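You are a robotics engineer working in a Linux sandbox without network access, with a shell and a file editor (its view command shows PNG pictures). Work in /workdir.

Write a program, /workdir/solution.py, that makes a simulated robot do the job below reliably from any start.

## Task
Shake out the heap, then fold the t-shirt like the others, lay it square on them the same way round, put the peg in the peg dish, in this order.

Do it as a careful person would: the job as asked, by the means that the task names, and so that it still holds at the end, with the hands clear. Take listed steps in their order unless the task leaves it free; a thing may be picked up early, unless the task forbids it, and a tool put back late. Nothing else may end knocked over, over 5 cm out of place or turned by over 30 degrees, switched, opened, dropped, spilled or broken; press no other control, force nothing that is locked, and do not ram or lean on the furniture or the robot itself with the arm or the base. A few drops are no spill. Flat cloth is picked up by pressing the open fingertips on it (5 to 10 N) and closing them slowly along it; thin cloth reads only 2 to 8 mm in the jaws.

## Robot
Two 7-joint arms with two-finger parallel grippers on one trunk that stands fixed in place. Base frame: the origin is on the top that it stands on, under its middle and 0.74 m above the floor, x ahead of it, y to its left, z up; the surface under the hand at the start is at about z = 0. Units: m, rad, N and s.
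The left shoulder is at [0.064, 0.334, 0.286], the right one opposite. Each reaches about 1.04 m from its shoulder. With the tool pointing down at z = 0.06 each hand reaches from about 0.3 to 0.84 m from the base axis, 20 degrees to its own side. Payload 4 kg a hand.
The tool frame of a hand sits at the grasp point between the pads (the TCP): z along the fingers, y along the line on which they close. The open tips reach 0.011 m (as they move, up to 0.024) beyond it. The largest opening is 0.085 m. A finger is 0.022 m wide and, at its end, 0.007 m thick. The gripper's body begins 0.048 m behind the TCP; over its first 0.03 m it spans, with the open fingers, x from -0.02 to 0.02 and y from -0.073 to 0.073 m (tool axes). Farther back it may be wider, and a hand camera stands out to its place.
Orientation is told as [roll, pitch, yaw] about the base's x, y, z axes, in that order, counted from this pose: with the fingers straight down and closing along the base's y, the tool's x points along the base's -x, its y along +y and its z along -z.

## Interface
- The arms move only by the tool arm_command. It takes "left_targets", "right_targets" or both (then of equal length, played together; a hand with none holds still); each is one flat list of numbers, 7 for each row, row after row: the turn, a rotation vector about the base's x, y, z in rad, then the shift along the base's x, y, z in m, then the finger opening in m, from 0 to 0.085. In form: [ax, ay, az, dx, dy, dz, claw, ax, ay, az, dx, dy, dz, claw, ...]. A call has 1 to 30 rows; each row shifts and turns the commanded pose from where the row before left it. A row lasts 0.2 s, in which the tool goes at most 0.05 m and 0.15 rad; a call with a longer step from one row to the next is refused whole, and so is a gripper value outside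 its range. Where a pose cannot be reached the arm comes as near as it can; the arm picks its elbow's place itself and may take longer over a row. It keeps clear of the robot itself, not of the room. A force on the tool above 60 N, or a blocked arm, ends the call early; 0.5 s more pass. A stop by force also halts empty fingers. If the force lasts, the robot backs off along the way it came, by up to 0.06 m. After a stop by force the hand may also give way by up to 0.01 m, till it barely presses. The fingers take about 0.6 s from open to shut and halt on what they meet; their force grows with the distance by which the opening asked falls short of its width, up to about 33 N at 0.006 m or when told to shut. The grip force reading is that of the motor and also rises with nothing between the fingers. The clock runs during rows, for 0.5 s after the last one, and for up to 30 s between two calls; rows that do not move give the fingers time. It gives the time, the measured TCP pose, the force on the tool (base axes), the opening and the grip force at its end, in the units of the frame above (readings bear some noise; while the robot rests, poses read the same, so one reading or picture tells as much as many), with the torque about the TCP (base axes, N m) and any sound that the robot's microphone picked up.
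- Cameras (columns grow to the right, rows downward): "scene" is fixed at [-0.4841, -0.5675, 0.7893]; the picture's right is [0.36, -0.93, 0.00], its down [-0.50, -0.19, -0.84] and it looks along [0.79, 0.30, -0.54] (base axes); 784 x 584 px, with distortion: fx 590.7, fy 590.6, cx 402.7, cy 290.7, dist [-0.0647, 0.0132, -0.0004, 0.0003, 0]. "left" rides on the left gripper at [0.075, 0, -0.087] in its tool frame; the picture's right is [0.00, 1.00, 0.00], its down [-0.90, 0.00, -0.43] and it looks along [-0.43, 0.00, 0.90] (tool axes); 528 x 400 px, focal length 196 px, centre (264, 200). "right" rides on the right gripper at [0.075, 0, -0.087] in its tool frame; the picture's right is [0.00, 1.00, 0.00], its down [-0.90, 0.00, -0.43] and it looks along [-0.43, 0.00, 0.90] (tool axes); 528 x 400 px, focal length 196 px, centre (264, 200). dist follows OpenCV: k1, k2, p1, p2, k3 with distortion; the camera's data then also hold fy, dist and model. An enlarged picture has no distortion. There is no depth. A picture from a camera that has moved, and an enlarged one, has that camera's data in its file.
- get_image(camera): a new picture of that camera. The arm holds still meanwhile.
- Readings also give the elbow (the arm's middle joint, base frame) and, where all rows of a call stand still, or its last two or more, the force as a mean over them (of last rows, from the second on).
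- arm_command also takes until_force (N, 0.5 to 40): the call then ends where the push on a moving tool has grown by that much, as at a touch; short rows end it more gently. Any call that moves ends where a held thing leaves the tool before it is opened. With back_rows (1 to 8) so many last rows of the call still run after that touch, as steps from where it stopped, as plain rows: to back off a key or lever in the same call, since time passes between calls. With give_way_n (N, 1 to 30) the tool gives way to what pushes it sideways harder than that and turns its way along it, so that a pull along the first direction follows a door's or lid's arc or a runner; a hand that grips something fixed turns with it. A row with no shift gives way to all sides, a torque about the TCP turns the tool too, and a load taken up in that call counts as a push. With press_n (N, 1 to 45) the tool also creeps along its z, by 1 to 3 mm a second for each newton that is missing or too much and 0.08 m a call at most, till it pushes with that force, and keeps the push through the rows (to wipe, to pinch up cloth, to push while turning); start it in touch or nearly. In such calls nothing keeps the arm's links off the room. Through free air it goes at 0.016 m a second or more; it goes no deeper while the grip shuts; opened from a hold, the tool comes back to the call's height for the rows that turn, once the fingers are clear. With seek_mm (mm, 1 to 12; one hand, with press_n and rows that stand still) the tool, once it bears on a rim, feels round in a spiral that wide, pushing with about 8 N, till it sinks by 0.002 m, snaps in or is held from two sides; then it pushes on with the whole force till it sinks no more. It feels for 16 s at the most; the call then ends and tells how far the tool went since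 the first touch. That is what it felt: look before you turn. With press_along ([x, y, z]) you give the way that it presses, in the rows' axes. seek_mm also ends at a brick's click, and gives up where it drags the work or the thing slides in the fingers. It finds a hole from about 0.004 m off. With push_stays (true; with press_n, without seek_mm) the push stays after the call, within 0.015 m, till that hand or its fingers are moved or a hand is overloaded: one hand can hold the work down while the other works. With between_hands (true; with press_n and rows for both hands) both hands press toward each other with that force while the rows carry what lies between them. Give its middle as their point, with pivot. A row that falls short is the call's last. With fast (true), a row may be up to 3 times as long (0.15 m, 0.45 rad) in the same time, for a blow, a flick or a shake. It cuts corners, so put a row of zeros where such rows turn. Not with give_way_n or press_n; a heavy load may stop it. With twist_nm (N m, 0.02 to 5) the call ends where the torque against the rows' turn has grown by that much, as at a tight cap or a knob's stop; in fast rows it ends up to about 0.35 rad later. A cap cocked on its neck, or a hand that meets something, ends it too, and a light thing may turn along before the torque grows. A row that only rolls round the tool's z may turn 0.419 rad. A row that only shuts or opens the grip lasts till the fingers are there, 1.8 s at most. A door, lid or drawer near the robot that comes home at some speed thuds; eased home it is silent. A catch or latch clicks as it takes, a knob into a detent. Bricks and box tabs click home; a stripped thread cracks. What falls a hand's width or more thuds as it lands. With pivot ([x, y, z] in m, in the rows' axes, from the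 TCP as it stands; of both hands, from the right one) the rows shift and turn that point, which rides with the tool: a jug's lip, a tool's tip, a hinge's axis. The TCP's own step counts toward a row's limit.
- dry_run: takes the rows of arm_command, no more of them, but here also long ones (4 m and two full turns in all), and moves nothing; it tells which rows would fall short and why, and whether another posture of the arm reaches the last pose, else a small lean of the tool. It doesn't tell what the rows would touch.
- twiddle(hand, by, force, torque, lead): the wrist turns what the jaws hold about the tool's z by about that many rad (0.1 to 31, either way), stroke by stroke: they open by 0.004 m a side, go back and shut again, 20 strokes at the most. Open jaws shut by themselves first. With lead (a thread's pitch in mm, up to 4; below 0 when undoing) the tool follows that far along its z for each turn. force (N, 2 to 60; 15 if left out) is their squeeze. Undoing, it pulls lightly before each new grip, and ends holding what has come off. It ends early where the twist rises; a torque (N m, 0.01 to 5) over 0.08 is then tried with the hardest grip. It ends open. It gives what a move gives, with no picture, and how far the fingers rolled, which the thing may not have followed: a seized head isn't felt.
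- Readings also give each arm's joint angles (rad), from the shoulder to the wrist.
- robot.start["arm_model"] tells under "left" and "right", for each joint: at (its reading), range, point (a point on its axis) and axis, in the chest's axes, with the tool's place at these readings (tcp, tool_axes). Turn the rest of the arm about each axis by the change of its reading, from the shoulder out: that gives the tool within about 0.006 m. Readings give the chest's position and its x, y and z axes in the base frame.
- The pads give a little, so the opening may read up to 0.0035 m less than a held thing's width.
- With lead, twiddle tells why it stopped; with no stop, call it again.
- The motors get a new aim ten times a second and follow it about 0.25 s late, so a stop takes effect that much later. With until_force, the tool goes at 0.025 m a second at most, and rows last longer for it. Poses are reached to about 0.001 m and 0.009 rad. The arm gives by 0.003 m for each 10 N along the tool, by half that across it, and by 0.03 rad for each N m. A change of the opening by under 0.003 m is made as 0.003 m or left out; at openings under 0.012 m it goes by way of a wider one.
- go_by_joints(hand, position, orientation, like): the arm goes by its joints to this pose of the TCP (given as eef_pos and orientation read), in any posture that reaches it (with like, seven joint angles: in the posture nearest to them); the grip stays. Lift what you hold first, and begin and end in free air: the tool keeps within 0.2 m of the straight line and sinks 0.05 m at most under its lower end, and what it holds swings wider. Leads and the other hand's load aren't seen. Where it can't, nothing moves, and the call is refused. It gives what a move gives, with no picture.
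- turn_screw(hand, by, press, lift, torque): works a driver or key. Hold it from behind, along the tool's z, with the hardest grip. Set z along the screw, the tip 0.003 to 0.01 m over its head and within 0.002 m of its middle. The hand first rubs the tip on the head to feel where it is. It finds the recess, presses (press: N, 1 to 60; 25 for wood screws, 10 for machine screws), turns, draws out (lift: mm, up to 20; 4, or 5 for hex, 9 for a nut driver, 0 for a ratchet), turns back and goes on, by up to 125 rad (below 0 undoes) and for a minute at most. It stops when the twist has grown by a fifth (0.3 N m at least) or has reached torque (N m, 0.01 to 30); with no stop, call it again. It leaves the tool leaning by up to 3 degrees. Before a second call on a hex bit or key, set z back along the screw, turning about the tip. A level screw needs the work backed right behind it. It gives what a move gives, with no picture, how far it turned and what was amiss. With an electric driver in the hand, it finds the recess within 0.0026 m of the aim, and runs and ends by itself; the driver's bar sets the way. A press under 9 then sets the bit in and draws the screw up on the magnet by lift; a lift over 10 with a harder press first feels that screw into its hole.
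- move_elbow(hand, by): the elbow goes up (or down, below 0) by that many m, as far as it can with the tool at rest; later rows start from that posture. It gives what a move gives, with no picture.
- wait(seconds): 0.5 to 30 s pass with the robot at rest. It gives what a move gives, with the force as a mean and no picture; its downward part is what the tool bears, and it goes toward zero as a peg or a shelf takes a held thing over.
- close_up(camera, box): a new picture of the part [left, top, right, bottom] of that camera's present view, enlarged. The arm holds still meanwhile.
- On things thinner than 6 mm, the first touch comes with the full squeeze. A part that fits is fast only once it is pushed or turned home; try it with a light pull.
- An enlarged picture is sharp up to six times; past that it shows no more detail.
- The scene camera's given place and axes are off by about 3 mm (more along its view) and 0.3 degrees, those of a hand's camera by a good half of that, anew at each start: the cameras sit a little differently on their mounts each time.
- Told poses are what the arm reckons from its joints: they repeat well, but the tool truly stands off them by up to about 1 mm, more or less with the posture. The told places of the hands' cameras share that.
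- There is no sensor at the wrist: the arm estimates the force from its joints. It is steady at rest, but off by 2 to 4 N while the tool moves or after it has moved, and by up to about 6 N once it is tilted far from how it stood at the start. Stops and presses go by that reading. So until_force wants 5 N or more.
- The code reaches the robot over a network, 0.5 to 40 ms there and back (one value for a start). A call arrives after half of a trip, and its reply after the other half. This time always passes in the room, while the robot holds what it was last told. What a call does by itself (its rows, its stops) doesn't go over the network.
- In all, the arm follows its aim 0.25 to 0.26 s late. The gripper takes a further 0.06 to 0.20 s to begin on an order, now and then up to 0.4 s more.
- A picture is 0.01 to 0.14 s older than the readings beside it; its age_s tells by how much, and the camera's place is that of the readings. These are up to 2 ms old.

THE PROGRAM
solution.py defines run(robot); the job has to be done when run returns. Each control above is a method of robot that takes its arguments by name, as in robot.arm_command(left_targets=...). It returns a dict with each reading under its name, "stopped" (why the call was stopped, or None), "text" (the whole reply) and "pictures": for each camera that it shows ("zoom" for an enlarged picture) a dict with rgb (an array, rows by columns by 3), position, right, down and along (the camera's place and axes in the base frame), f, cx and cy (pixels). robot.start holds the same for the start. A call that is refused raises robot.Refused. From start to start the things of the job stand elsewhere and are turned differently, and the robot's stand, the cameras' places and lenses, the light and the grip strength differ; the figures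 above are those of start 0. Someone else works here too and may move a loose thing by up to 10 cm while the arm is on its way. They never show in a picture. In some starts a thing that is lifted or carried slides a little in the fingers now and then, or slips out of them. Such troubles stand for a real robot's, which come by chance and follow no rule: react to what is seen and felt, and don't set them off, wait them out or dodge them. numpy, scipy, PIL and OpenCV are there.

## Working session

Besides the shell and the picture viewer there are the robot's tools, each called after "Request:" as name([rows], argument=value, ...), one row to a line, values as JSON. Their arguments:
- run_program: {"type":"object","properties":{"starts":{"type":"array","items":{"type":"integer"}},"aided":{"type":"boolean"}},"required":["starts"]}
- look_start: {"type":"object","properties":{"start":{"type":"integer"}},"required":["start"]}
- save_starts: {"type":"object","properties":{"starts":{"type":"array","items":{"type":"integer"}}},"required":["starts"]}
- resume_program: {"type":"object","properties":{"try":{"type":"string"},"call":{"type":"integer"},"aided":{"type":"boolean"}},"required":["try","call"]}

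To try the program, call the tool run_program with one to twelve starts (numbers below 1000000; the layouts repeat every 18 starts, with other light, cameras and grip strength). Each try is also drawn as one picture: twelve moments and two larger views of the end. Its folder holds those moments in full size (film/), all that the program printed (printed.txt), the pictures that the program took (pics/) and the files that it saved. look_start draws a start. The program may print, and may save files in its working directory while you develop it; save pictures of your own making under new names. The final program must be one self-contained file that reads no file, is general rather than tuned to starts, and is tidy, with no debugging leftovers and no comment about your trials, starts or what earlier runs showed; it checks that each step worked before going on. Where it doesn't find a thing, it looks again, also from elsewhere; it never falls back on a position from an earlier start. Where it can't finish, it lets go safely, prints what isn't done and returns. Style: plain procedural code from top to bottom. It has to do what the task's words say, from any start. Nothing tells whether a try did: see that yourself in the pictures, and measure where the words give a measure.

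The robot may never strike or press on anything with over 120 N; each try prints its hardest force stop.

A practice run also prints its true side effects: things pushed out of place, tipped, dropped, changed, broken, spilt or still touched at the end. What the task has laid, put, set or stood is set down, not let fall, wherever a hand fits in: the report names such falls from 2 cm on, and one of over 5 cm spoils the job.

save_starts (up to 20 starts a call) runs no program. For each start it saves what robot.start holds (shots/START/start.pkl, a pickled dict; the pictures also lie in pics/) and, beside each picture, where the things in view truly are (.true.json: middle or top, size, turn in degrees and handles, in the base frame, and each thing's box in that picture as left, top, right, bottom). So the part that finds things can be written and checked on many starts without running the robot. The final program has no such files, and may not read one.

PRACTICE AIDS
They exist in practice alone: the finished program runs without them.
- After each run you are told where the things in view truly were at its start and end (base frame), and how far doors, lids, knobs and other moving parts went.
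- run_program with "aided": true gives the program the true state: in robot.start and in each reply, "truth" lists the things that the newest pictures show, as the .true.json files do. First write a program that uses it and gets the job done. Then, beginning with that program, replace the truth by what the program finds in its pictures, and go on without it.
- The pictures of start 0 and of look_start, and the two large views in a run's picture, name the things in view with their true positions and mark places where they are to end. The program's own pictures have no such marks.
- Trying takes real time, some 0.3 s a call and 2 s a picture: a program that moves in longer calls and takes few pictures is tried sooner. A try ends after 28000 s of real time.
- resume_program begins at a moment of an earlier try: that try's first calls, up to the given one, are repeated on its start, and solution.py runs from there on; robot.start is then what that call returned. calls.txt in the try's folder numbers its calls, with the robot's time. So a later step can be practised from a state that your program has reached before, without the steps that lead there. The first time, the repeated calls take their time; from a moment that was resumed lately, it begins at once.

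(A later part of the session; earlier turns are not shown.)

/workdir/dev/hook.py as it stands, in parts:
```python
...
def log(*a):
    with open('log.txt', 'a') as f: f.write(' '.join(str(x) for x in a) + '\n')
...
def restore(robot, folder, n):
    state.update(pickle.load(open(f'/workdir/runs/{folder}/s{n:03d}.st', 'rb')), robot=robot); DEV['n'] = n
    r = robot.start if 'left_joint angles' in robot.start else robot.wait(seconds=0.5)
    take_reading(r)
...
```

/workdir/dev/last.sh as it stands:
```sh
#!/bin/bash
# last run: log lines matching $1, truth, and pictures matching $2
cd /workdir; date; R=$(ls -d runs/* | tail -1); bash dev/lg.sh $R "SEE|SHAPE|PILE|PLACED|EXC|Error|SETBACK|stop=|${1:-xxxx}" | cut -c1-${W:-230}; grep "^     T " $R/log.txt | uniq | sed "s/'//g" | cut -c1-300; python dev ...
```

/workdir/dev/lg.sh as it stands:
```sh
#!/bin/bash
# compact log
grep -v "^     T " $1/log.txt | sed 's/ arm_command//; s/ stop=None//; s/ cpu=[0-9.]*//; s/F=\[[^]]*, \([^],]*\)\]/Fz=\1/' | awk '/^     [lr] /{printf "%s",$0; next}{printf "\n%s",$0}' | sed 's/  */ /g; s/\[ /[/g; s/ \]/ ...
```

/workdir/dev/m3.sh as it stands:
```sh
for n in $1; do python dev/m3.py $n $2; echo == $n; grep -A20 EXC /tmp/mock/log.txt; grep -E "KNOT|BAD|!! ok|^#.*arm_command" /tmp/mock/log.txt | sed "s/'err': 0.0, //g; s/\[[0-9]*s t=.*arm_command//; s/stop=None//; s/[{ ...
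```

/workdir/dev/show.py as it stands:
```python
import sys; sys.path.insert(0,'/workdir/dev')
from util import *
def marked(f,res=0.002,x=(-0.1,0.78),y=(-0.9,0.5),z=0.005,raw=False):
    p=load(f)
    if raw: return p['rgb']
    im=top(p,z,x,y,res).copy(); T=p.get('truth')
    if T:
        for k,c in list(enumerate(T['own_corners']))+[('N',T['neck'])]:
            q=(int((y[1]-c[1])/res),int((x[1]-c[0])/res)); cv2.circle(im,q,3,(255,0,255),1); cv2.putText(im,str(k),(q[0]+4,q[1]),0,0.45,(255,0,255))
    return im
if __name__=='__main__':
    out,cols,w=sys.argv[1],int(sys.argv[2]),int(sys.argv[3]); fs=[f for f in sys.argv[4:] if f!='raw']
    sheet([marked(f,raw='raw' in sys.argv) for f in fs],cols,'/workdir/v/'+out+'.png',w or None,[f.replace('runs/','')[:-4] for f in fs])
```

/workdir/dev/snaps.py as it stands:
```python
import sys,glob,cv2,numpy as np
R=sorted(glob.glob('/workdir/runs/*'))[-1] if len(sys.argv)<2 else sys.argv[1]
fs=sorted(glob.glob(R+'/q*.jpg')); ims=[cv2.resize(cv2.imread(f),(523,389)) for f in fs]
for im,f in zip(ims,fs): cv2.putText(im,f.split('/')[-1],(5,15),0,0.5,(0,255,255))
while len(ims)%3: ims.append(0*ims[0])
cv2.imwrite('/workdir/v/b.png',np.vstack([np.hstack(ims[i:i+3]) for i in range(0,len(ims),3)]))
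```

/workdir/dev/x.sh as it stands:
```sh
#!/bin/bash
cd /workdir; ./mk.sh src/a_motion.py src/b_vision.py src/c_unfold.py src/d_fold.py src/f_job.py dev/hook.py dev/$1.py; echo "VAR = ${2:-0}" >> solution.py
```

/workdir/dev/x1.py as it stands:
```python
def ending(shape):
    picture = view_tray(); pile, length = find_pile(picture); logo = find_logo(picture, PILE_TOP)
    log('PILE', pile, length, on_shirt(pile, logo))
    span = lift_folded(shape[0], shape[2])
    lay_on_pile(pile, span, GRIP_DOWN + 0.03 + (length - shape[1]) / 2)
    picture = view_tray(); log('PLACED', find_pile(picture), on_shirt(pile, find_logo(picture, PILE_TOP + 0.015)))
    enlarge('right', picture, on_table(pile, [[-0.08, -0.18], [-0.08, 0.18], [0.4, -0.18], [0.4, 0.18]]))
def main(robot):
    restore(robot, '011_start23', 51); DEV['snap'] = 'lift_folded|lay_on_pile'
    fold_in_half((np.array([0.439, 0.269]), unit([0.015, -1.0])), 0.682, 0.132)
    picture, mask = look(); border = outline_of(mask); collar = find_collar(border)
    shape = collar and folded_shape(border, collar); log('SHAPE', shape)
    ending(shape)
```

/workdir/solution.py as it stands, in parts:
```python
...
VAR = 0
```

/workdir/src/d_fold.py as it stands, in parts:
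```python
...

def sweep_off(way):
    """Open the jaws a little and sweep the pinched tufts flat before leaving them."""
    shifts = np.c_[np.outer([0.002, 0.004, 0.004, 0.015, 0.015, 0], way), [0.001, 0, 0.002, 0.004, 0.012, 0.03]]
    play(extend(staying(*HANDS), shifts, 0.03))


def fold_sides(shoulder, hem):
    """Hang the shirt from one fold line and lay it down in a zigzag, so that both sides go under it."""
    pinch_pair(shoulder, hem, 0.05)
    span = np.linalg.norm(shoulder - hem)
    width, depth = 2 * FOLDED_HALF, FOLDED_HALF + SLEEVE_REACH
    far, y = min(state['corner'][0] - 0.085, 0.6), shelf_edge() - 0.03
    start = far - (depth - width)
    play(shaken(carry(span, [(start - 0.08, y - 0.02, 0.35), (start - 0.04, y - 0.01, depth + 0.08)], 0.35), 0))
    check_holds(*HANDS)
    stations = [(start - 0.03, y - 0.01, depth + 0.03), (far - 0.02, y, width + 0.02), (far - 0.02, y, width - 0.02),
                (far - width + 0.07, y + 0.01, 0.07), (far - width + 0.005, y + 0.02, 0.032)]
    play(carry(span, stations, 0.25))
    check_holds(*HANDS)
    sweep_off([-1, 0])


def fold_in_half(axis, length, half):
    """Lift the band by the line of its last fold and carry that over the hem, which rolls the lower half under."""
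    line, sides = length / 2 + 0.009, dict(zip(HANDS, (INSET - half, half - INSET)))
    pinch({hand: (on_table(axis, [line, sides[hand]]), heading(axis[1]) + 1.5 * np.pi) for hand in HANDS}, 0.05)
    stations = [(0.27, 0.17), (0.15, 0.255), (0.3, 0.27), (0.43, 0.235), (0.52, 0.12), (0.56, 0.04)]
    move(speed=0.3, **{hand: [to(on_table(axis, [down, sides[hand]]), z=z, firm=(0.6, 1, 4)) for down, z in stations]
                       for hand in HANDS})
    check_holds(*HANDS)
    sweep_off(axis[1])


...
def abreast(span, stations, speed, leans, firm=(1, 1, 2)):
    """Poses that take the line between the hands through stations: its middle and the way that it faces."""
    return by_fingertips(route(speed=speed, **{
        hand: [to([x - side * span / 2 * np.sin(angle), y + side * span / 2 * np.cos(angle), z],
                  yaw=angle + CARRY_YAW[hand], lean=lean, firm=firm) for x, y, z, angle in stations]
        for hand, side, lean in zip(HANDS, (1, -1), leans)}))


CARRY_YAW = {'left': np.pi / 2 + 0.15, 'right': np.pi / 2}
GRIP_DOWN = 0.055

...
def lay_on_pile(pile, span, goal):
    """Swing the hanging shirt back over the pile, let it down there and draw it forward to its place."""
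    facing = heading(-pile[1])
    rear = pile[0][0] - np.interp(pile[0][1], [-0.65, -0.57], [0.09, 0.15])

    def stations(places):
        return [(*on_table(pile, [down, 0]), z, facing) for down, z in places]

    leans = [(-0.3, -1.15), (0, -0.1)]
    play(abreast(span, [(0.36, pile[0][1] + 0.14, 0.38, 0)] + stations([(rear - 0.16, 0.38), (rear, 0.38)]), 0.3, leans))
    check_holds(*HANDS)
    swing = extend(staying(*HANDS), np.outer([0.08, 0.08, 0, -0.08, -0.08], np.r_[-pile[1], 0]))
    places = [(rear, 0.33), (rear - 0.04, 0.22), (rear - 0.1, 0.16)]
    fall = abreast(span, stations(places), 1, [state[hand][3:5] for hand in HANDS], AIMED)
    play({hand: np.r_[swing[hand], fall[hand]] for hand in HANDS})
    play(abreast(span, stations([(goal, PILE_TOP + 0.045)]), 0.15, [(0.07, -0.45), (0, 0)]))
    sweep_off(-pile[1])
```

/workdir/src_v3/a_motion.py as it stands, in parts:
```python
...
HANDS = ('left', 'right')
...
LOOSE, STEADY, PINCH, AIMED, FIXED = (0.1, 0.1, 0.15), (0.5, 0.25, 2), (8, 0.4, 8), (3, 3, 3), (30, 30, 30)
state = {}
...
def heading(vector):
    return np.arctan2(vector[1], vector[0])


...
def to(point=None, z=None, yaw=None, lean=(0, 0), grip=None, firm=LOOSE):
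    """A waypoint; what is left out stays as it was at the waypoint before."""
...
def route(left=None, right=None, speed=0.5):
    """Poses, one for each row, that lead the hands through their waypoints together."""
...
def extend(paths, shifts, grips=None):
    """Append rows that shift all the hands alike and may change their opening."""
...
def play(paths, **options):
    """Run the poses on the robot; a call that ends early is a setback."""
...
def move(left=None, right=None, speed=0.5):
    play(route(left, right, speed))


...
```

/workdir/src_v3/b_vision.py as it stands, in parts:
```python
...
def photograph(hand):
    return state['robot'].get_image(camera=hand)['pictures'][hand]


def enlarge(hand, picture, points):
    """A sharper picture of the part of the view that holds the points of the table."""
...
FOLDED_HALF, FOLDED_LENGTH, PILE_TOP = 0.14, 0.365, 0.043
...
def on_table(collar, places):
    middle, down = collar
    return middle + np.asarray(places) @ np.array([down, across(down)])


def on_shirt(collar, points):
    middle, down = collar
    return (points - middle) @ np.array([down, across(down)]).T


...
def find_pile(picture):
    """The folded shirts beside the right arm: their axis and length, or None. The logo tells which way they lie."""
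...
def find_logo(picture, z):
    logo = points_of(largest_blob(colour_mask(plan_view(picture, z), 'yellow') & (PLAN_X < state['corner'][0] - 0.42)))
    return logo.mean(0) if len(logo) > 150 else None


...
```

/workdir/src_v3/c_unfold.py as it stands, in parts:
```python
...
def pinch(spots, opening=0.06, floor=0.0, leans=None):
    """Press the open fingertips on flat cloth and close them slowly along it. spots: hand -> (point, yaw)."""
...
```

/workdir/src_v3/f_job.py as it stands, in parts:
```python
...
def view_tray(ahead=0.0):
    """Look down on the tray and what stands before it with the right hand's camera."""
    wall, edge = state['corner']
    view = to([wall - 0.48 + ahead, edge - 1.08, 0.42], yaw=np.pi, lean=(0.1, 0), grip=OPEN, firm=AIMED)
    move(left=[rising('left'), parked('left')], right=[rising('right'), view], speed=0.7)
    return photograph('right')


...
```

```bash
cd /workdir; bash dev/last.sh "lift_folded|lay_on"; python dev/snaps.py
```

```text
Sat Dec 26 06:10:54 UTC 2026
SHAPE ((array([0.436, 0.041]), array([0.063, -0.998])), np.float64(0.36001820649661664), np.float64(0.14664790690404128), np.float64(0.017268600704026915))
PILE (array([0.352, -0.59]), array([-0.998, -0.06])) 0.35816819088960683 [0.194 0.083]
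#61 [248s t=146.3] ending>lift_folded>pinch rows=12 l [0.319 -0.024 0.025] o=[0.32 0.04 3.35] Fz=9.3 w=0.0662 f=2.5 q=[1.54 0.76 0.56 2.04 -0.22 0.31 -1.15] r [0.563 -0.006 0.026] o=[-0.05 -0. 3.2] Fz=11.7 w=0.067 f=4.1 q=[0.55 0.
#63 [358s t=154.1] ending>lift_folded>pinch rows=9 l [0.32 -0.025 0.034] o=[0.33 0.03 3.36] Fz=10.2 w=0.0089 f=33.3 q=[1.55 0.74 0.57 2.04 -0.21 0.34 -1.15] r [0.562 -0.005 0.029] o=[-0.04 -0.01 3.2] Fz=3.3 w=0.0063 f=17.9 q=[0.54
#65 [403s t=156.7] ending>lift_folded rows=10 l [0.344 -0.106 0.374] o=[0.41 -0.25 2.34] Fz=-2.0 w=0.0078 f=30.2 q=[1.5 0.22 0.44 1.52 0.18 1.02 -0.35] r [0.486 -0.316 0.378] o=[0.11 0. 2.18] Fz=-0.7 w=0.0048 f=33.0 q=[0.22 0.19 0
#67 [474s t=159.9] ending>lay_on_pile rows=11 l [0.136 -0.471 0.371] o=[-0.69 -0.86 1.77] Fz=-0.6 w=0.007 f=28.6 q=[0.98 0.94 -0.55 0.8 -0.61 0.92 0.43] r [0.141 -0.718 0.379] o=[0.06 -0.4 1.62] Fz=-1.1 w=0.0044 f=32.8 q=[-0.47 -0
#69 [521s t=162.7] ending>lay_on_pile rows=9 l [0.286 -0.461 0.372] o=[-0.69 -0.84 1.78] Fz=-1.4 w=0.007 f=28.4 q=[0.96 1.26 -0.49 0.02 -0.55 1.45 0.3] r [0.3 -0.709 0.379] o=[0.04 -0.38 1.63] Fz=-1.2 w=0.0044 f=33.3 q=[-0.35 0.06
EXC Traceback (most recent call last):
 lay_on_pile(pile, span, GRIP_DOWN + 0.03 + (length - shape[1]) / 2)
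 File "solution.py", line 876, in lay_on_pile
     T {centre: [0.448, -0.146, 0.013], top_z: 0.047, own_corners: [[0.379, -0.016, 0.005], [0.518, -0.03, 0.002], [0.487, -0.05, 0.02], [0.471, -0.051, 0.023]], lies_open: 0.29, neck: [0.445, 0.023, 0.002]}
```

View /workdir/v/a.png

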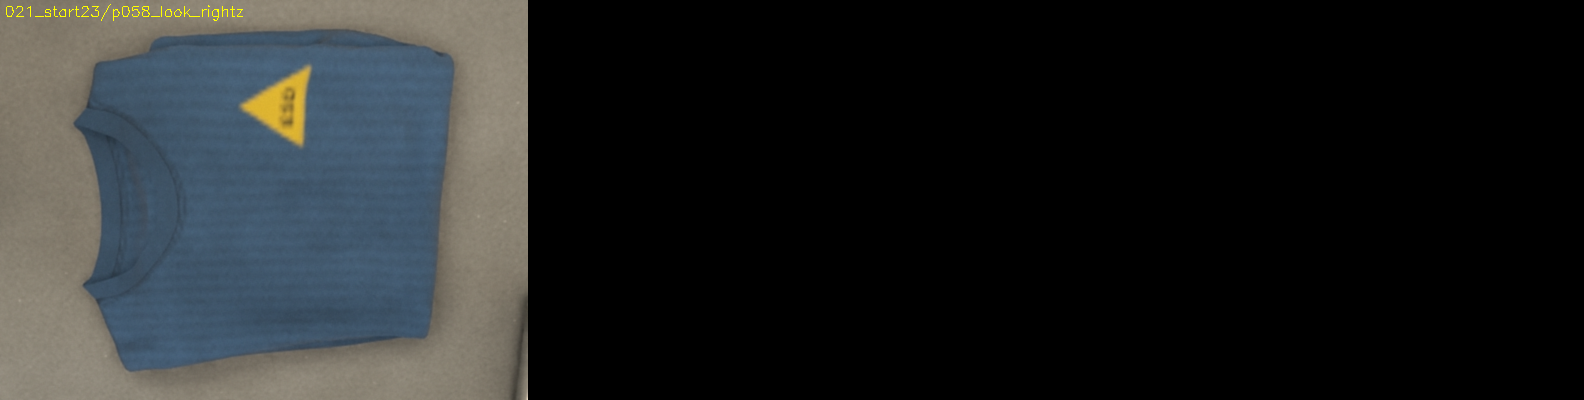

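View /workdir/v/b.png

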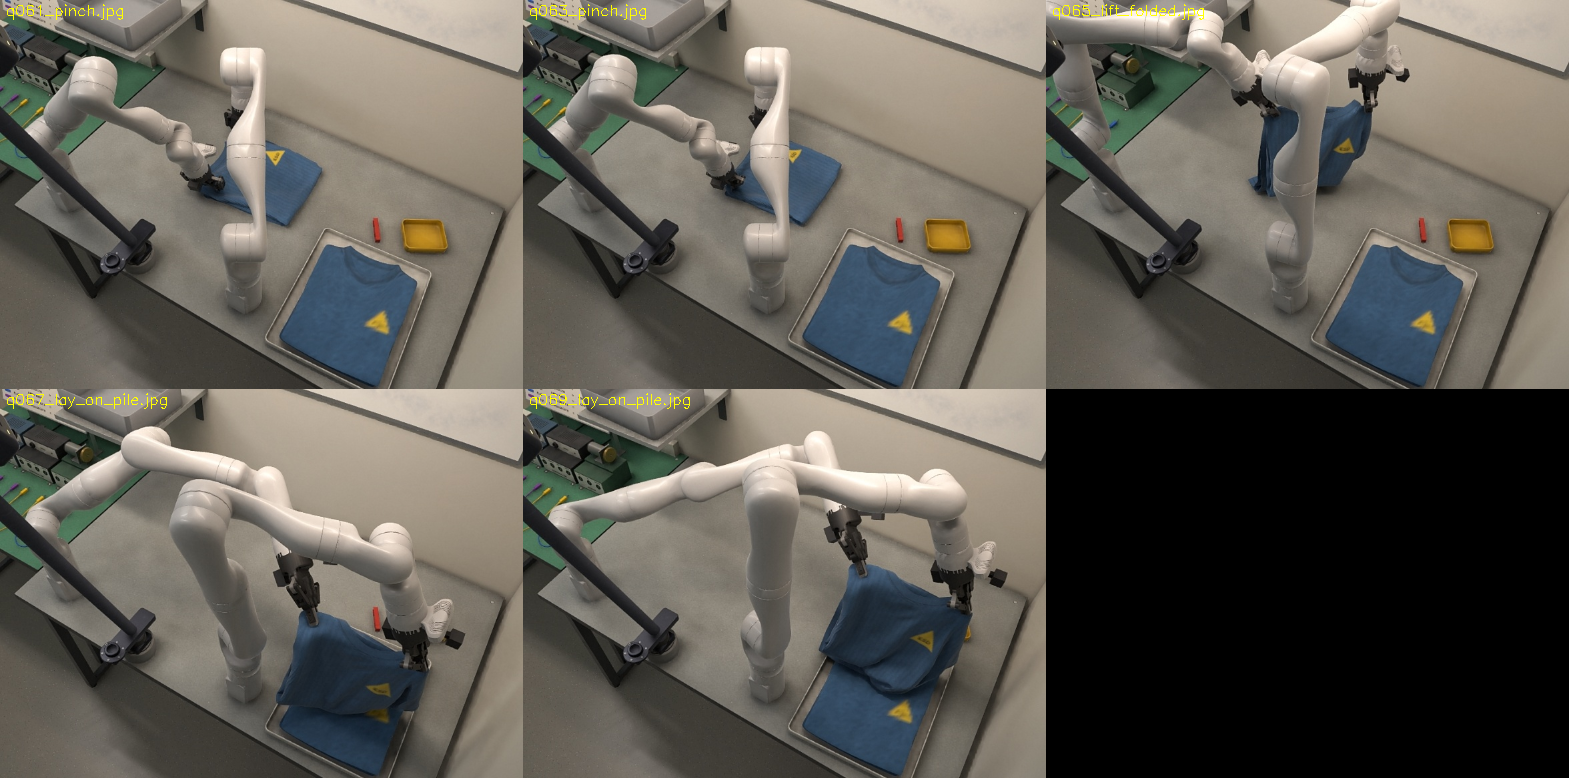

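```bash
cd /workdir; python - <<'EOF'
import re
s=open('src/d_fold.py').read()
s=s.replace("length / 2 + 0.009","length / 2 + 0.012")
s=s.replace("[(0.27, 0.17), (0.15, 0.255), (0.3, 0.27), (0.43, 0.235), (0.52, 0.12), (0.56, 0.04)]","[(0.26, 0.14), (0.06, 0.205), (0.26, 0.215), (0.43, 0.17), (0.56, 0.08), (0.615, 0.04)]")
s=s.replace("GRIP_DOWN = 0.055","GRIP_DOWN = 0.068")
a=s.index("    swing = extend(staying"); b=s.index("    play(abreast(span, stations([(goal")
s=s[:a]+'''    places = [(rear - 0.16, 0.38), (rear - 0.16, 0.38), (rear, 0.38), (rear, 0.33), (rear - 0.03, 0.22), (rear - 0.07, 0.16)]
    play(abreast(span, stations(places), [0.4, 1, 0.4, 1, 1, 1], [state[hand][3:5] for hand in HANDS], (0.5, 1, 2)))
'''+s[b:]
open('src/d_fold.py','w').write(s)
EOF
for n in 5 12 0 6; do bash dev/m3.sh $n xxx "BAD|==|lay_on|in_half rows"; done; sed -i 's/GRIP_DOWN + 0.03 +/GRIP_DOWN + 0.03 +/' dev/x1.py; bash dev/x.sh x1
```

```text
== 5
#13 attempt>fold_in_half rows=19 !! ok dt=4.3 arm=0.136 left room 0.034, j6 0.693, lim 0.489, right room 0.03, j6 0.778, lim 0.889
#14 attempt>fold_in_half>sweep_off rows=7 !! BAD dt=1.9 arm=0.116 left room 0.099, j6 0.97, lim 0.803, right room 0.067, j6 0.778, lim 0.92
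#20 attempt>lay_on_pile rows=11 !! ok dt=2.7 arm=0.132 left room 0.095, j6 0.599, lim 1.041, right room 0.092, j6 1.387, lim 0.554
#21 attempt>lay_on_pile rows=8 !! ok dt=2.1 arm=0.137 left room 0.111, j6 0.632, lim 1.1, right room 0.086, j6 0.779, lim 0.571
#22 attempt>lay_on_pile rows=4 !! ok dt=1.3 arm=0.200 left room 0.133, j6 0.592, lim 1.09, right room 0.076, j6 0.697, lim 0.573
#23 attempt>lay_on_pile>sweep_off rows=7 !! ok dt=1.9 arm=0.200 left room 0.136, j6 0.595, lim 1.071, right room 0.075, j6 0.697, lim 0.633
== 12
#14 attempt>fold_in_half rows=19 !! ok dt=4.3 arm=0.131 left room 0.032, j6 0.64, lim 0.58, right room 0.023, j6 0.344, lim 0.546
#21 attempt>lay_on_pile rows=11 !! ok dt=2.7 arm=0.136 left room 0.043, j6 0.724, lim 1.029, right room 0.064, j6 1.382, lim 0.575
#22 attempt>lay_on_pile rows=8 !! ok dt=2.1 arm=0.142 left room 0.036, j6 0.882, lim 0.833, right room 0.056, j6 0.881, lim 0.592
#23 attempt>lay_on_pile rows=3 !! ok dt=1.1 arm=0.164 left room 0.05, j6 0.743, lim 0.862, right room 0.049, j6 0.772, lim 0.759
#24 attempt>lay_on_pile>sweep_off rows=7 !! ok dt=1.9 arm=0.164 left room 0.099, j6 0.743, lim 0.938, right room 0.049, j6 0.772, lim 0.762
== 0
#13 attempt>fold_in_half rows=19 !! ok dt=4.3 arm=0.139 left room 0.033, j6 0.828, lim 0.571, right room 0.027, j6 0.789, lim 0.919
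#14 attempt>fold_in_half>sweep_off rows=7 !! BAD dt=2.0 arm=0.122 left err 0.004, room 0.097, j6 1.028, lim 0.617, right room 0.061, j6 0.789, lim 0.919
#20 attempt>lay_on_pile rows=11 !! ok dt=2.7 arm=0.135 left room 0.099, j6 0.652, lim 1.006, right room 0.066, j6 1.427, lim 0.562
#21 attempt>lay_on_pile rows=8 !! ok dt=2.1 arm=0.145 left room 0.081, j6 0.827, lim 0.743, right room 0.058, j6 0.875, lim 0.598
#22 attempt>lay_on_pile rows=5 !! ok dt=1.5 arm=0.210 left room 0.103, j6 0.691, lim 0.766, right room 0.051, j6 0.793, lim 0.773
#23 attempt>lay_on_pile>sweep_off rows=7 !! ok dt=1.9 arm=0.210 left room 0.131, j6 0.691, lim 0.875, right room 0.051, j6 0.793, lim 0.85
== 6
#13 attempt>fold_in_half rows=19 !! ok dt=4.3 arm=0.139 left room 0.037, j6 0.572, lim 0.393, right room 0.031, j6 0.829, lim 0.831
#14 attempt>fold_in_half>sweep_off rows=7 !! BAD dt=1.9 arm=0.116 left room 0.102, j6 0.935, lim 0.878, right room 0.066, j6 0.828, lim 0.936
#20 attempt>lay_on_pile rows=11 !! ok dt=2.7 arm=0.128 left room 0.104, j6 0.516, lim 0.895, right room 0.069, j6 1.388, lim 0.546
#21 attempt>lay_on_pile rows=8 !! ok dt=2.1 arm=0.127 left room 0.125, j6 0.402, lim 1.242, right room 0.064, j6 0.781, lim 0.507
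#22 attempt>lay_on_pile rows=3 !! ok dt=1.1 arm=0.197 left room 0.138, j6 0.397, lim 1.192, right room 0.055, j6 0.654, lim 0.507
#23 attempt>lay_on_pile>sweep_off rows=7 !! ok dt=1.9 arm=0.206 left room 0.138, j6 0.45, lim 1.181, right room 0.054, j6 0.654, lim 0.541
```

```bash
cd /workdir; python - <<'EOF'
s=open('src/d_fold.py').read()
a=s.index("    shifts = np.c_[np.outer([0.002"); b=s.index("def fold_sides")
s=s[:a]+'''    shifts = np.c_[np.outer([0.01, 0.04, 0.04], way), [0.003, 0.017, 0.05]]
    paths = route(speed=[0.018, 0.085, 0.17],
                  **{hand: [to(state[hand][:3] + shift, lean=None, firm=(2, 1, 4)) for shift in shifts] for hand in HANDS})
    for path in paths.values():
        path[:, 6] = 0.03
    play(paths)


'''+s[b:]
open('src/d_fold.py','w').write(s)
EOF
for n in 5 0 6; do bash dev/m3.sh $n xxx "BAD|==|sweep"; done; bash dev/x.sh x1
```

```text
== 5
#8 attempt>fold_sides>sweep_off rows=6 !! ok dt=1.7 arm=0.459 left room 0.086, j6 0.725, lim 0.364, right room 0.093, j6 0.595, lim 0.196
#14 attempt>fold_in_half>sweep_off rows=6 !! ok dt=1.7 arm=0.134 left room 0.1, j6 1.007, lim 0.83, right room 0.068, j6 0.783, lim 0.92
#23 attempt>lay_on_pile>sweep_off rows=6 !! ok dt=1.7 arm=0.206 left room 0.136, j6 0.594, lim 1.077, right room 0.074, j6 0.702, lim 0.641
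== 0
#8 attempt>fold_sides>sweep_off rows=6 !! ok dt=1.7 arm=0.420 left room 0.086, j6 0.807, lim 0.468, right room 0.092, j6 0.607, lim 0.284
#14 attempt>fold_in_half>sweep_off rows=6 !! ok dt=1.7 arm=0.139 left room 0.097, j6 1.033, lim 0.92, right room 0.062, j6 0.794, lim 0.92
#23 attempt>lay_on_pile>sweep_off rows=6 !! ok dt=1.7 arm=0.222 left room 0.128, j6 0.686, lim 0.887, right room 0.05, j6 0.797, lim 0.854
== 6
#8 attempt>fold_sides>sweep_off rows=6 !! ok dt=1.7 arm=0.486 left room 0.089, j6 0.576, lim 0.215, right room 0.091, j6 0.455, lim 0.149
#14 attempt>fold_in_half>sweep_off rows=6 !! ok dt=1.7 arm=0.137 left room 0.102, j6 0.946, lim 0.89, right room 0.067, j6 0.833, lim 0.937
#23 attempt>lay_on_pile>sweep_off rows=6 !! ok dt=1.7 arm=0.212 left room 0.138, j6 0.442, lim 1.188, right room 0.053, j6 0.659, lim 0.546
```

Request:
resume_program(try="011_start23", call=51, aided=true)

```text
start 23: the program ran to its end; ended at 162 s after 26 calls; force stops 0; side effects: none; picture: runs/022_start23/film.png
truly, at the start (base frame, m): blue work t-shirt middle [0.169, -0.085, 0.041], its own corners (two of the hem, then the upper outer ends) [[0.074, -0.097, 0.009], [0.177, -0.063, 0.001], [0.082, -0.192, 0.008], [0.095, -0.021, 0.001]], the middle of its top edge [0.274, -0.119, 0.004], 12% lying open; peg middle [0.449, -0.557, 0.009], turned -61.0 degrees; peg dish top [0.498, -0.689, 0.004], turned -61.0 degrees; peg dish middle [0.498, -0.689, 0.015], turned -61.0 degrees; folded work t-shirt middle [0.175, -0.601, 0.033], turned -86.0 degrees; folded work t-shirt middle [0.188, -0.593, 0.013], turned -88.0 degrees; shirt tray middle [0.18, -0.598, 0.013], turned -87.0 degrees
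truly, at the end (base frame, m): blue work t-shirt middle [0.144, -0.603, 0.057], its own corners (two of the hem, then the upper outer ends) [[0.278, -0.532, 0.061], [0.285, -0.677, 0.054], [0.109, -0.566, 0.049], [0.191, -0.647, 0.056]], the middle of its top edge [0.269, -0.604, 0.045], 27% lying open; peg middle [0.449, -0.557, 0.009], turned -61.0 degrees; peg dish top [0.498, -0.689, 0.004], turned -61.0 degrees; folded work t-shirt middle [0.175, -0.601, 0.033], turned -86.0 degrees; folded work t-shirt middle [0.188, -0.593, 0.013], turned -88.0 degrees; shirt tray middle [0.18, -0.598, 0.013], turned -87.0 degrees; laundry tote middle [0.521, 0.405, 0.423], turned -93.0 degrees
```

```bash
cd /workdir; bash dev/last.sh "lift_folded|lay_on"; python dev/snaps.py
```

```text
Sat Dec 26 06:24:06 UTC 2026
SHAPE ((array([0.436, -0.02]), array([0.055, -0.998])), np.float64(0.35638092888980205), np.float64(0.14370291033654892), np.float64(0.0146416613876926))
PILE (array([0.352, -0.59]), array([-0.998, -0.059])) 0.3580868880680123 [0.193 0.083]
#61 [231s t=143.4] ending>lift_folded>pinch rows=11 l [0.322 -0.096 0.026] o=[0.36 0.05 3.35] Fz=7.8 w=0.0651 f=2.2 q=[1.7 0.9 0.74 1.82 -0.44 0.52 -1.05] r [0.559 -0.081 0.024] o=[-0.06 -0. 3.2] Fz=7.7 w=0.0659 f=1.9 q=[0.45 0.93
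#63 [308s t=146.9] ending>lift_folded>pinch rows=9 l [0.323 -0.097 0.034] o=[0.36 0.04 3.36] Fz=8.1 w=0.0126 f=33.3 q=[1.7 0.89 0.75 1.82 -0.42 0.52 -1.04] r [0.559 -0.081 0.031] o=[-0.06 -0.01 3.2] Fz=6.1 w=0.0107 f=32.9 q=[0.44 
#65 [359s t=149.5] ending>lift_folded rows=10 l [0.346 -0.184 0.375] o=[0.39 -0.27 2.34] Fz=-1.1 w=0.0107 f=27.7 q=[1.63 0.41 0.67 1.3 -0.04 1.08 -0.24] r [0.483 -0.386 0.377] o=[0.13 -0.01 2.18] Fz=-2.4 w=0.01 f=30.4 q=[0.1 0.18 
#67 [409s t=152.4] ending>lay_on_pile rows=10 l [0.136 -0.473 0.37] o=[-0.68 -0.86 1.77] Fz=-0.8 w=0.0096 f=23.3 q=[0.99 0.93 -0.54 0.81 -0.61 0.9 0.43] r [0.141 -0.715 0.378] o=[0.07 -0.39 1.62] Fz=-1.0 w=0.01 f=29.3 q=[-0.46 -0.
#69 [450s t=154.8] ending>lay_on_pile rows=8 l [0.206 -0.471 0.155] o=[-0.58 -0.74 1.78] Fz=-0.2 w=0.0096 f=22.9 q=[0.96 1.21 -0.47 0.79 -0.57 0.87 0.62] r [0.213 -0.712 0.16] o=[-0.07 -0.35 1.63] Fz=-0.1 w=0.0096 f=29.5 q=[-0.52 
#71 [496s t=157.2] ending>lay_on_pile rows=3 l [0.248 -0.469 0.086] o=[-0.1 -0.55 1.76] Fz=2.6 w=0.0085 f=32.8 q=[1.22 1.14 -0.08 0.8 -0.3 0.73 0.32] r [0.262 -0.713 0.088] o=[-0.06 -0.16 1.63] Fz=-0.9 w=0.0096 f=29.3 q=[-0.72 0.5
#73 [525s t=159.2] ending>lay_on_pile>sweep_off rows=6 l [0.288 -0.467 0.135] o=[-0.09 -0.56 1.77] Fz=0.0 w=0.0303 f=0.1 q=[1.17 1.11 -0.07 0.7 -0.28 0.85 0.32] r [0.301 -0.711 0.137] o=[-0.03 -0.16 1.63] Fz=-0.1 w=0.0296 f=0.1 q=
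PLACED ((array([0.352, -0.59]), array([-0.998, -0.059])), np.float64(0.3867432706214082)) [0.208 0.086]
     T {centre: [0.446, -0.206, 0.013], top_z: 0.037, own_corners: [[0.379, -0.068, 0.01], [0.519, -0.053, 0.007], [0.408, -0.181, 0.005], [0.506, -0.132, 0.015]], lies_open: 0.28, neck: [0.445, -0.035, 0.002]}
     T {centre: [0.144, -0.603, 0.057], top_z: 0.087, own_corners: [[0.278, -0.532, 0.061], [0.285, -0.677, 0.054], [0.109, -0.566, 0.049], [0.191, -0.647, 0.056]], lies_open: 0.27, neck: [0.269, -0.604, 0.045]}
```

View /workdir/v/a.png

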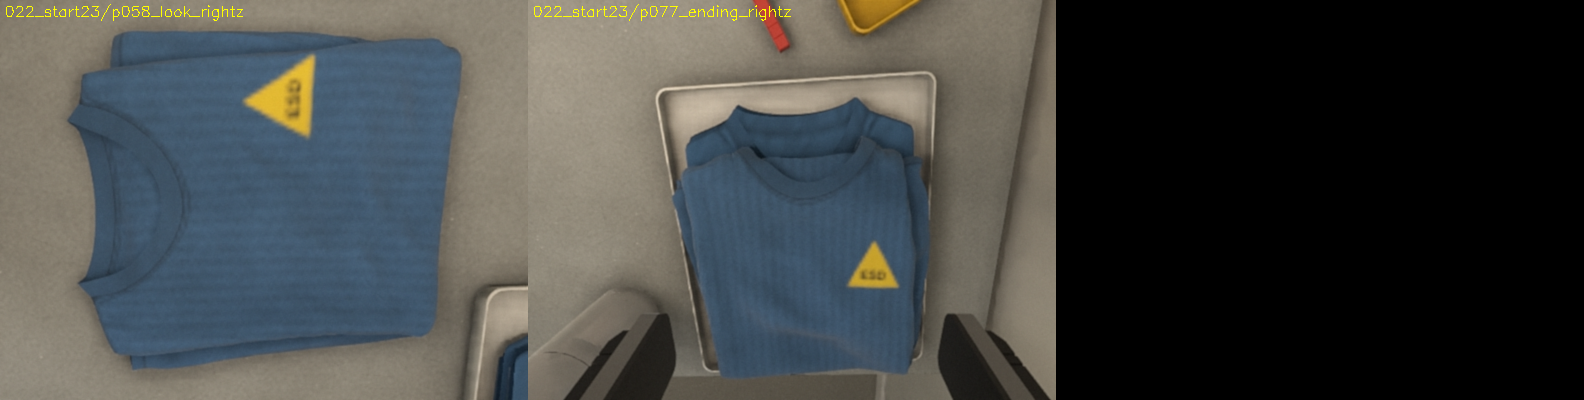

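View /workdir/v/b.png

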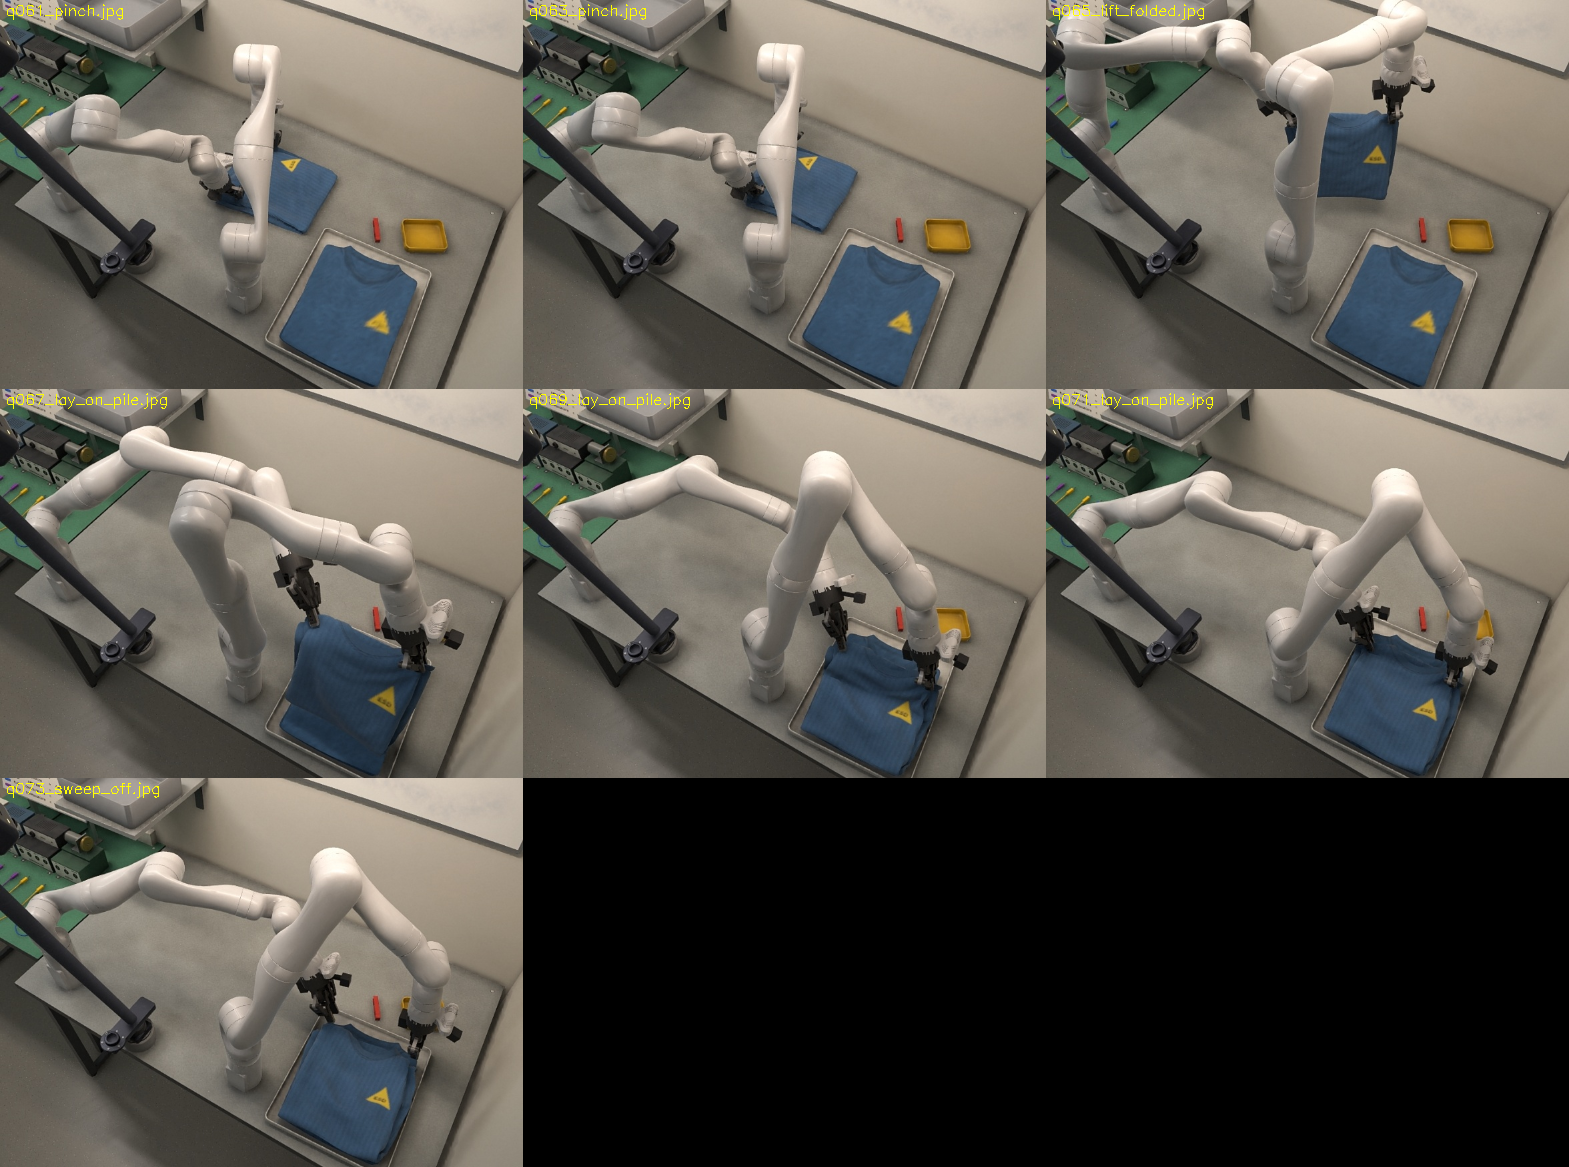

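```bash
cd /workdir; cat > dev/x2.py <<'EOF'
PILE = (np.array([0.352, -0.59]), np.array([-0.998, -0.059]))
SPAN = 2 * (0.1437 - 0.025)
def st(places): return [(*on_table(PILE, [down, 0]), z, heading(-PILE[1])) for down, z in places]
def peek():
    p = view_tray(); log('PLACED', find_pile(p), on_shirt(PILE, find_logo(p, PILE_TOP + 0.015)))
    enlarge('right', p, on_table(PILE, [[-0.08, -0.18], [-0.08, 0.18], [0.4, -0.18], [0.4, 0.18]]))
def go(places, speed=0.15): play(abreast(SPAN, st(places), speed, [(0.07, -0.45), (0, 0)]))
def main(robot):
    restore(robot, '022_start23', 69)
    if VAR == 1:
        go([(0.085, 0.135)]); photograph('right')
        go([(0.115, 0.08)]); photograph('right')
        go([(0.075, 0.078)], 0.1); photograph('right')
        sweep_off(-PILE[1]); peek()
EOF
bash dev/x.sh x2 1
```

```text
(no output)
```

Request:
resume_program(try="022_start23", call=19, aided=true)

```text
start 23: the program ran to its end; ended at 57 s after 7 calls; force stops 0; side effects: work shirt is still touched; picture: runs/023_start23/film.png
truly, at the start (base frame, m): blue work t-shirt middle [0.169, -0.085, 0.041], its own corners (two of the hem, then the upper outer ends) [[0.074, -0.097, 0.009], [0.177, -0.063, 0.001], [0.082, -0.192, 0.008], [0.095, -0.021, 0.001]], the middle of its top edge [0.274, -0.119, 0.004], 12% lying open; peg middle [0.449, -0.557, 0.009], turned -61.0 degrees; peg dish top [0.498, -0.689, 0.004], turned -61.0 degrees; peg dish middle [0.498, -0.689, 0.015], turned -61.0 degrees; folded work t-shirt middle [0.175, -0.601, 0.033], turned -86.0 degrees; folded work t-shirt middle [0.188, -0.593, 0.013], turned -88.0 degrees; shirt tray middle [0.18, -0.598, 0.013], turned -87.0 degrees
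truly, at the end (base frame, m): blue work t-shirt middle [0.301, -0.409, 0.041], its own corners (two of the hem, then the upper outer ends) [[0.313, -0.417, 0.002], [0.316, -0.715, 0.047], [0.301, -0.24, 0.001], [0.282, -0.412, 0.072]], the middle of its top edge [0.27, -0.353, 0.062], 20% lying open; peg middle [0.449, -0.557, 0.009], turned -61.0 degrees; peg dish top [0.498, -0.689, 0.004], turned -61.0 degrees; folded work t-shirt middle [0.184, -0.598, 0.033], turned -90.0 degrees; folded work t-shirt middle [0.199, -0.595, 0.013], turned -91.0 degrees; peg dish middle [0.498, -0.689, 0.015], turned -61.0 degrees; shirt tray middle [0.18, -0.598, 0.013], turned -87.0 degrees
```

```bash
cd /workdir; sed -n '68,71p' runs/022_start23/calls.txt; bash dev/last.sh "go " "right.?.pkl"
```

```text
68 152.4 s get_image
69 154.8 s arm_command
70 154.8 s get_image
71 157.2 s arm_command
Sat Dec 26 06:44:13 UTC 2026
#70 [820s t=52.8] go rows=25 l [0.261 -0.467 0.132] o=[-0.02 -0.62 1.78] Fz=-1.1 w=0.0048 f=33.1 q=[1.23 1.03 -0.03 0.93 -0.31 0.62 0.33] r [0.276 -0.71 0.134] o=[-0.18 -0.18 1.62] Fz=-0.1 w=0.0044 f=33.0 q=[-0.34 0.59 0.8 1.88 -0
#72 [866s t=54.0] go rows=3 l [0.235 -0.471 0.089] o=[-0.01 -0.56 1.78] Fz=10.3 w=0.0048 f=33.0 q=[1.31 1.09 0.02 0.92 -0.29 0.6 0.26] r [0.246 -0.714 0.08] o=[-0.09 -0.04 1.62] Fz=-0.2 w=0.0044 f=32.6 q=[-0.63 0.65 0.62 1.91 -0.4
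#74 [908s t=55.1] go rows=2 l [0.256 -0.473 0.086] o=[0.09 -0.55 1.78] Fz=20.3 w=0.0048 f=32.9 q=[1.33 1.1 0.08 0.89 -0.25 0.6 0.22] r [0.284 -0.713 0.079] o=[0.01 -0.02 1.63] Fz=0.0 w=0.0044 f=32.6 q=[-0.68 0.65 0.53 1.87 -0.48 0
EXC Traceback (most recent call last):
 sweep_off(-PILE[1]); peek()
     T {centre: [0.27, -0.413, 0.049], top_z: 0.144, own_corners: [[0.294, -0.418, 0.005], [0.276, -0.718, 0.12], [0.299, -0.236, 0.001], [0.246, -0.416, 0.074]], lies_open: 0.21, neck: [0.245, -0.352, 0.066]}
     T {centre: [0.265, -0.413, 0.041], top_z: 0.102, own_corners: [[0.294, -0.418, 0.005], [0.246, -0.721, 0.065], [0.299, -0.236, 0.001], [0.234, -0.418, 0.066]], lies_open: 0.2, neck: [0.234, -0.355, 0.064]}
     T {centre: [0.281, -0.416, 0.041], top_z: 0.102, own_corners: [[0.301, -0.419, 0.002], [0.286, -0.719, 0.064], [0.301, -0.24, 0.001], [0.257, -0.421, 0.068]], lies_open: 0.21, neck: [0.253, -0.358, 0.065]}
```

Request:
resume_program(try="022_start23", call=69, aided=true)

```text
start 23: the program ran to its end; ended at 164 s after 10 calls; force stops 0; side effects: none; picture: runs/024_start23/film.png
truly, at the start (base frame, m): blue work t-shirt middle [0.169, -0.085, 0.041], its own corners (two of the hem, then the upper outer ends) [[0.074, -0.097, 0.009], [0.177, -0.063, 0.001], [0.082, -0.192, 0.008], [0.095, -0.021, 0.001]], the middle of its top edge [0.274, -0.119, 0.004], 12% lying open; peg middle [0.449, -0.557, 0.009], turned -61.0 degrees; peg dish top [0.498, -0.689, 0.004], turned -61.0 degrees; peg dish middle [0.498, -0.689, 0.015], turned -61.0 degrees; folded work t-shirt middle [0.175, -0.601, 0.033], turned -86.0 degrees; folded work t-shirt middle [0.188, -0.593, 0.013], turned -88.0 degrees; shirt tray middle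 [0.18, -0.598, 0.013], turned -87.0 degrees
truly, at the end (base frame, m): blue work t-shirt middle [0.177, -0.599, 0.057], its own corners (two of the hem, then the upper outer ends) [[0.309, -0.528, 0.056], [0.307, -0.674, 0.049], [0.136, -0.561, 0.048], [0.227, -0.642, 0.056]], the middle of its top edge [0.293, -0.602, 0.045], 26% lying open; peg middle [0.449, -0.557, 0.009], turned -61.0 degrees; peg dish top [0.498, -0.689, 0.004], turned -61.0 degrees; folded work t-shirt middle [0.18, -0.601, 0.033], turned -87.0 degrees; folded work t-shirt middle [0.193, -0.594, 0.013], turned -88.0 degrees; shirt tray middle [0.18, -0.598, 0.013], turned -87.0 degrees; laundry tote middle [0.521, 0.405, 0.423], turned -93.0 degrees
```

```bash
cd /workdir; bash dev/last.sh "go " "right.?.pkl"
```

```text
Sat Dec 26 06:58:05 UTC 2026
#70 [640s t=157.2] go rows=3 l [0.262 -0.467 0.131] o=[-0.09 -0.57 1.76] Fz=-1.1 w=0.0085 f=33.1 q=[1.2 1.08 -0.07 0.78 -0.28 0.79 0.3] r [0.275 -0.711 0.134] o=[-0.02 -0.18 1.63] Fz=-2.2 w=0.0096 f=29.2 q=[-0.64 0.46 0.47 1.96 -0
#72 [663s t=158.4] go rows=3 l [0.235 -0.472 0.089] o=[0.01 -0.5 1.77] Fz=8.3 w=0.0085 f=33.0 q=[1.33 1.12 0.04 0.82 -0.22 0.72 0.18] r [0.247 -0.715 0.084] o=[-0.04 -0.06 1.63] Fz=7.9 w=0.01 f=29.1 q=[-0.81 0.58 0.38 1.94 -0.25 0
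#74 [687s t=159.4] go rows=2 l [0.258 -0.473 0.084] o=[0.09 -0.51 1.78] Fz=16.7 w=0.0089 f=32.9 q=[1.32 1.13 0.06 0.81 -0.2 0.69 0.18] r [0.279 -0.714 0.078] o=[0.02 -0.03 1.63] Fz=7.9 w=0.01 f=29.1 q=[-0.83 0.61 0.33 1.87 -0.29 0
PLACED ((array([0.357, -0.588]), array([-0.998, -0.067])), np.float64(0.35840436983212626)) [0.169 0.083]
     T {centre: [0.16, -0.601, 0.069], top_z: 0.138, own_corners: [[0.278, -0.53, 0.108], [0.278, -0.683, 0.099], [0.127, -0.563, 0.048], [0.211, -0.643, 0.066]], lies_open: 0.24, neck: [0.288, -0.602, 0.083]}
     T {centre: [0.153, -0.601, 0.058], top_z: 0.096, own_corners: [[0.259, -0.53, 0.072], [0.252, -0.683, 0.054], [0.126, -0.563, 0.048], [0.21, -0.643, 0.051]], lies_open: 0.23, neck: [0.269, -0.603, 0.047]}
     T {centre: [0.165, -0.602, 0.057], top_z: 0.09, own_corners: [[0.28, -0.533, 0.066], [0.283, -0.681, 0.05], [0.132, -0.563, 0.048], [0.219, -0.644, 0.053]], lies_open: 0.25, neck: [0.282, -0.605, 0.045]}
     T {centre: [0.177, -0.599, 0.057], top_z: 0.092, own_corners: [[0.309, -0.528, 0.056], [0.307, -0.674, 0.049], [0.136, -0.561, 0.048], [0.227, -0.642, 0.056]], lies_open: 0.26, neck: [0.293, -0.602, 0.045]}
```

View /workdir/v/a.png

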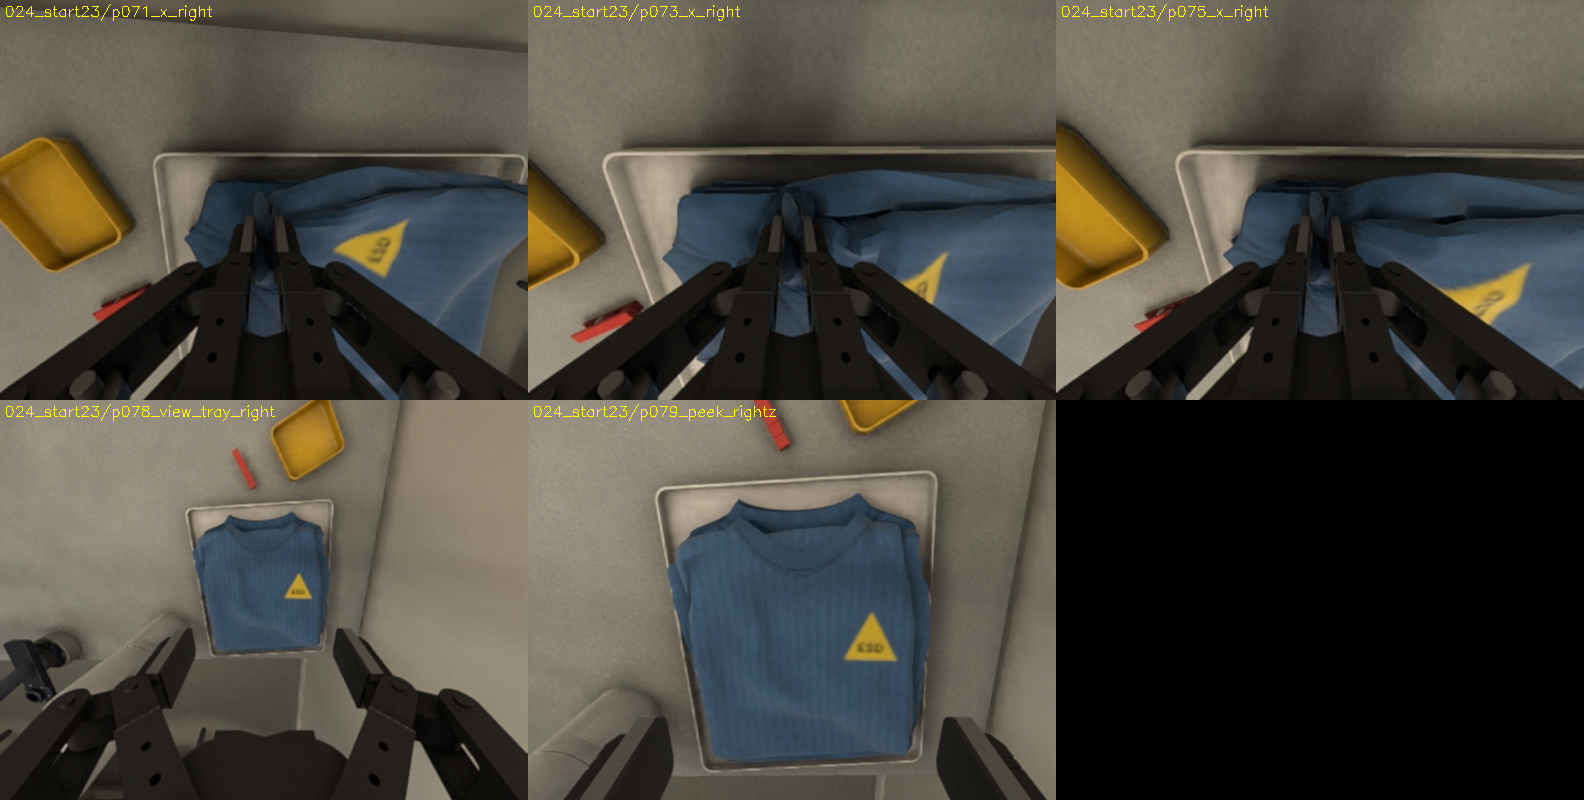

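```bash
cd /workdir; python - <<'EOF'
s=open('src/d_fold.py').read()
s=s.replace("def sweep_off(way):","def sweep_off(way, hands=HANDS):").replace("for shift in shifts] for hand in HANDS})","for shift in shifts] for hand in hands})")
open('src/d_fold.py','w').write(s)
EOF
cat >> dev/x2.py <<'EOF'
    if VAR == 2:
        go([(0.015, 0.095)]); sweep_off(-PILE[1]); peek()
        point = on_table(PILE, [0.358 - 0.075 - 0.015, 0])
        pinch({'right': (point, heading(-PILE[1]) + np.pi / 2)}, 0.05, PILE_TOP + 0.003)
        z = state['right'][2] + 0.008
        move(right=[to(z=z, lean=None, firm=PINCH), to(point + 0.075 * PILE[1], lean=None, firm=(2, 1, 4))], speed=0.1)
        sweep_off(PILE[1], ['right']); peek()
EOF
bash dev/x.sh x2 2
```

```text
(no output)
```

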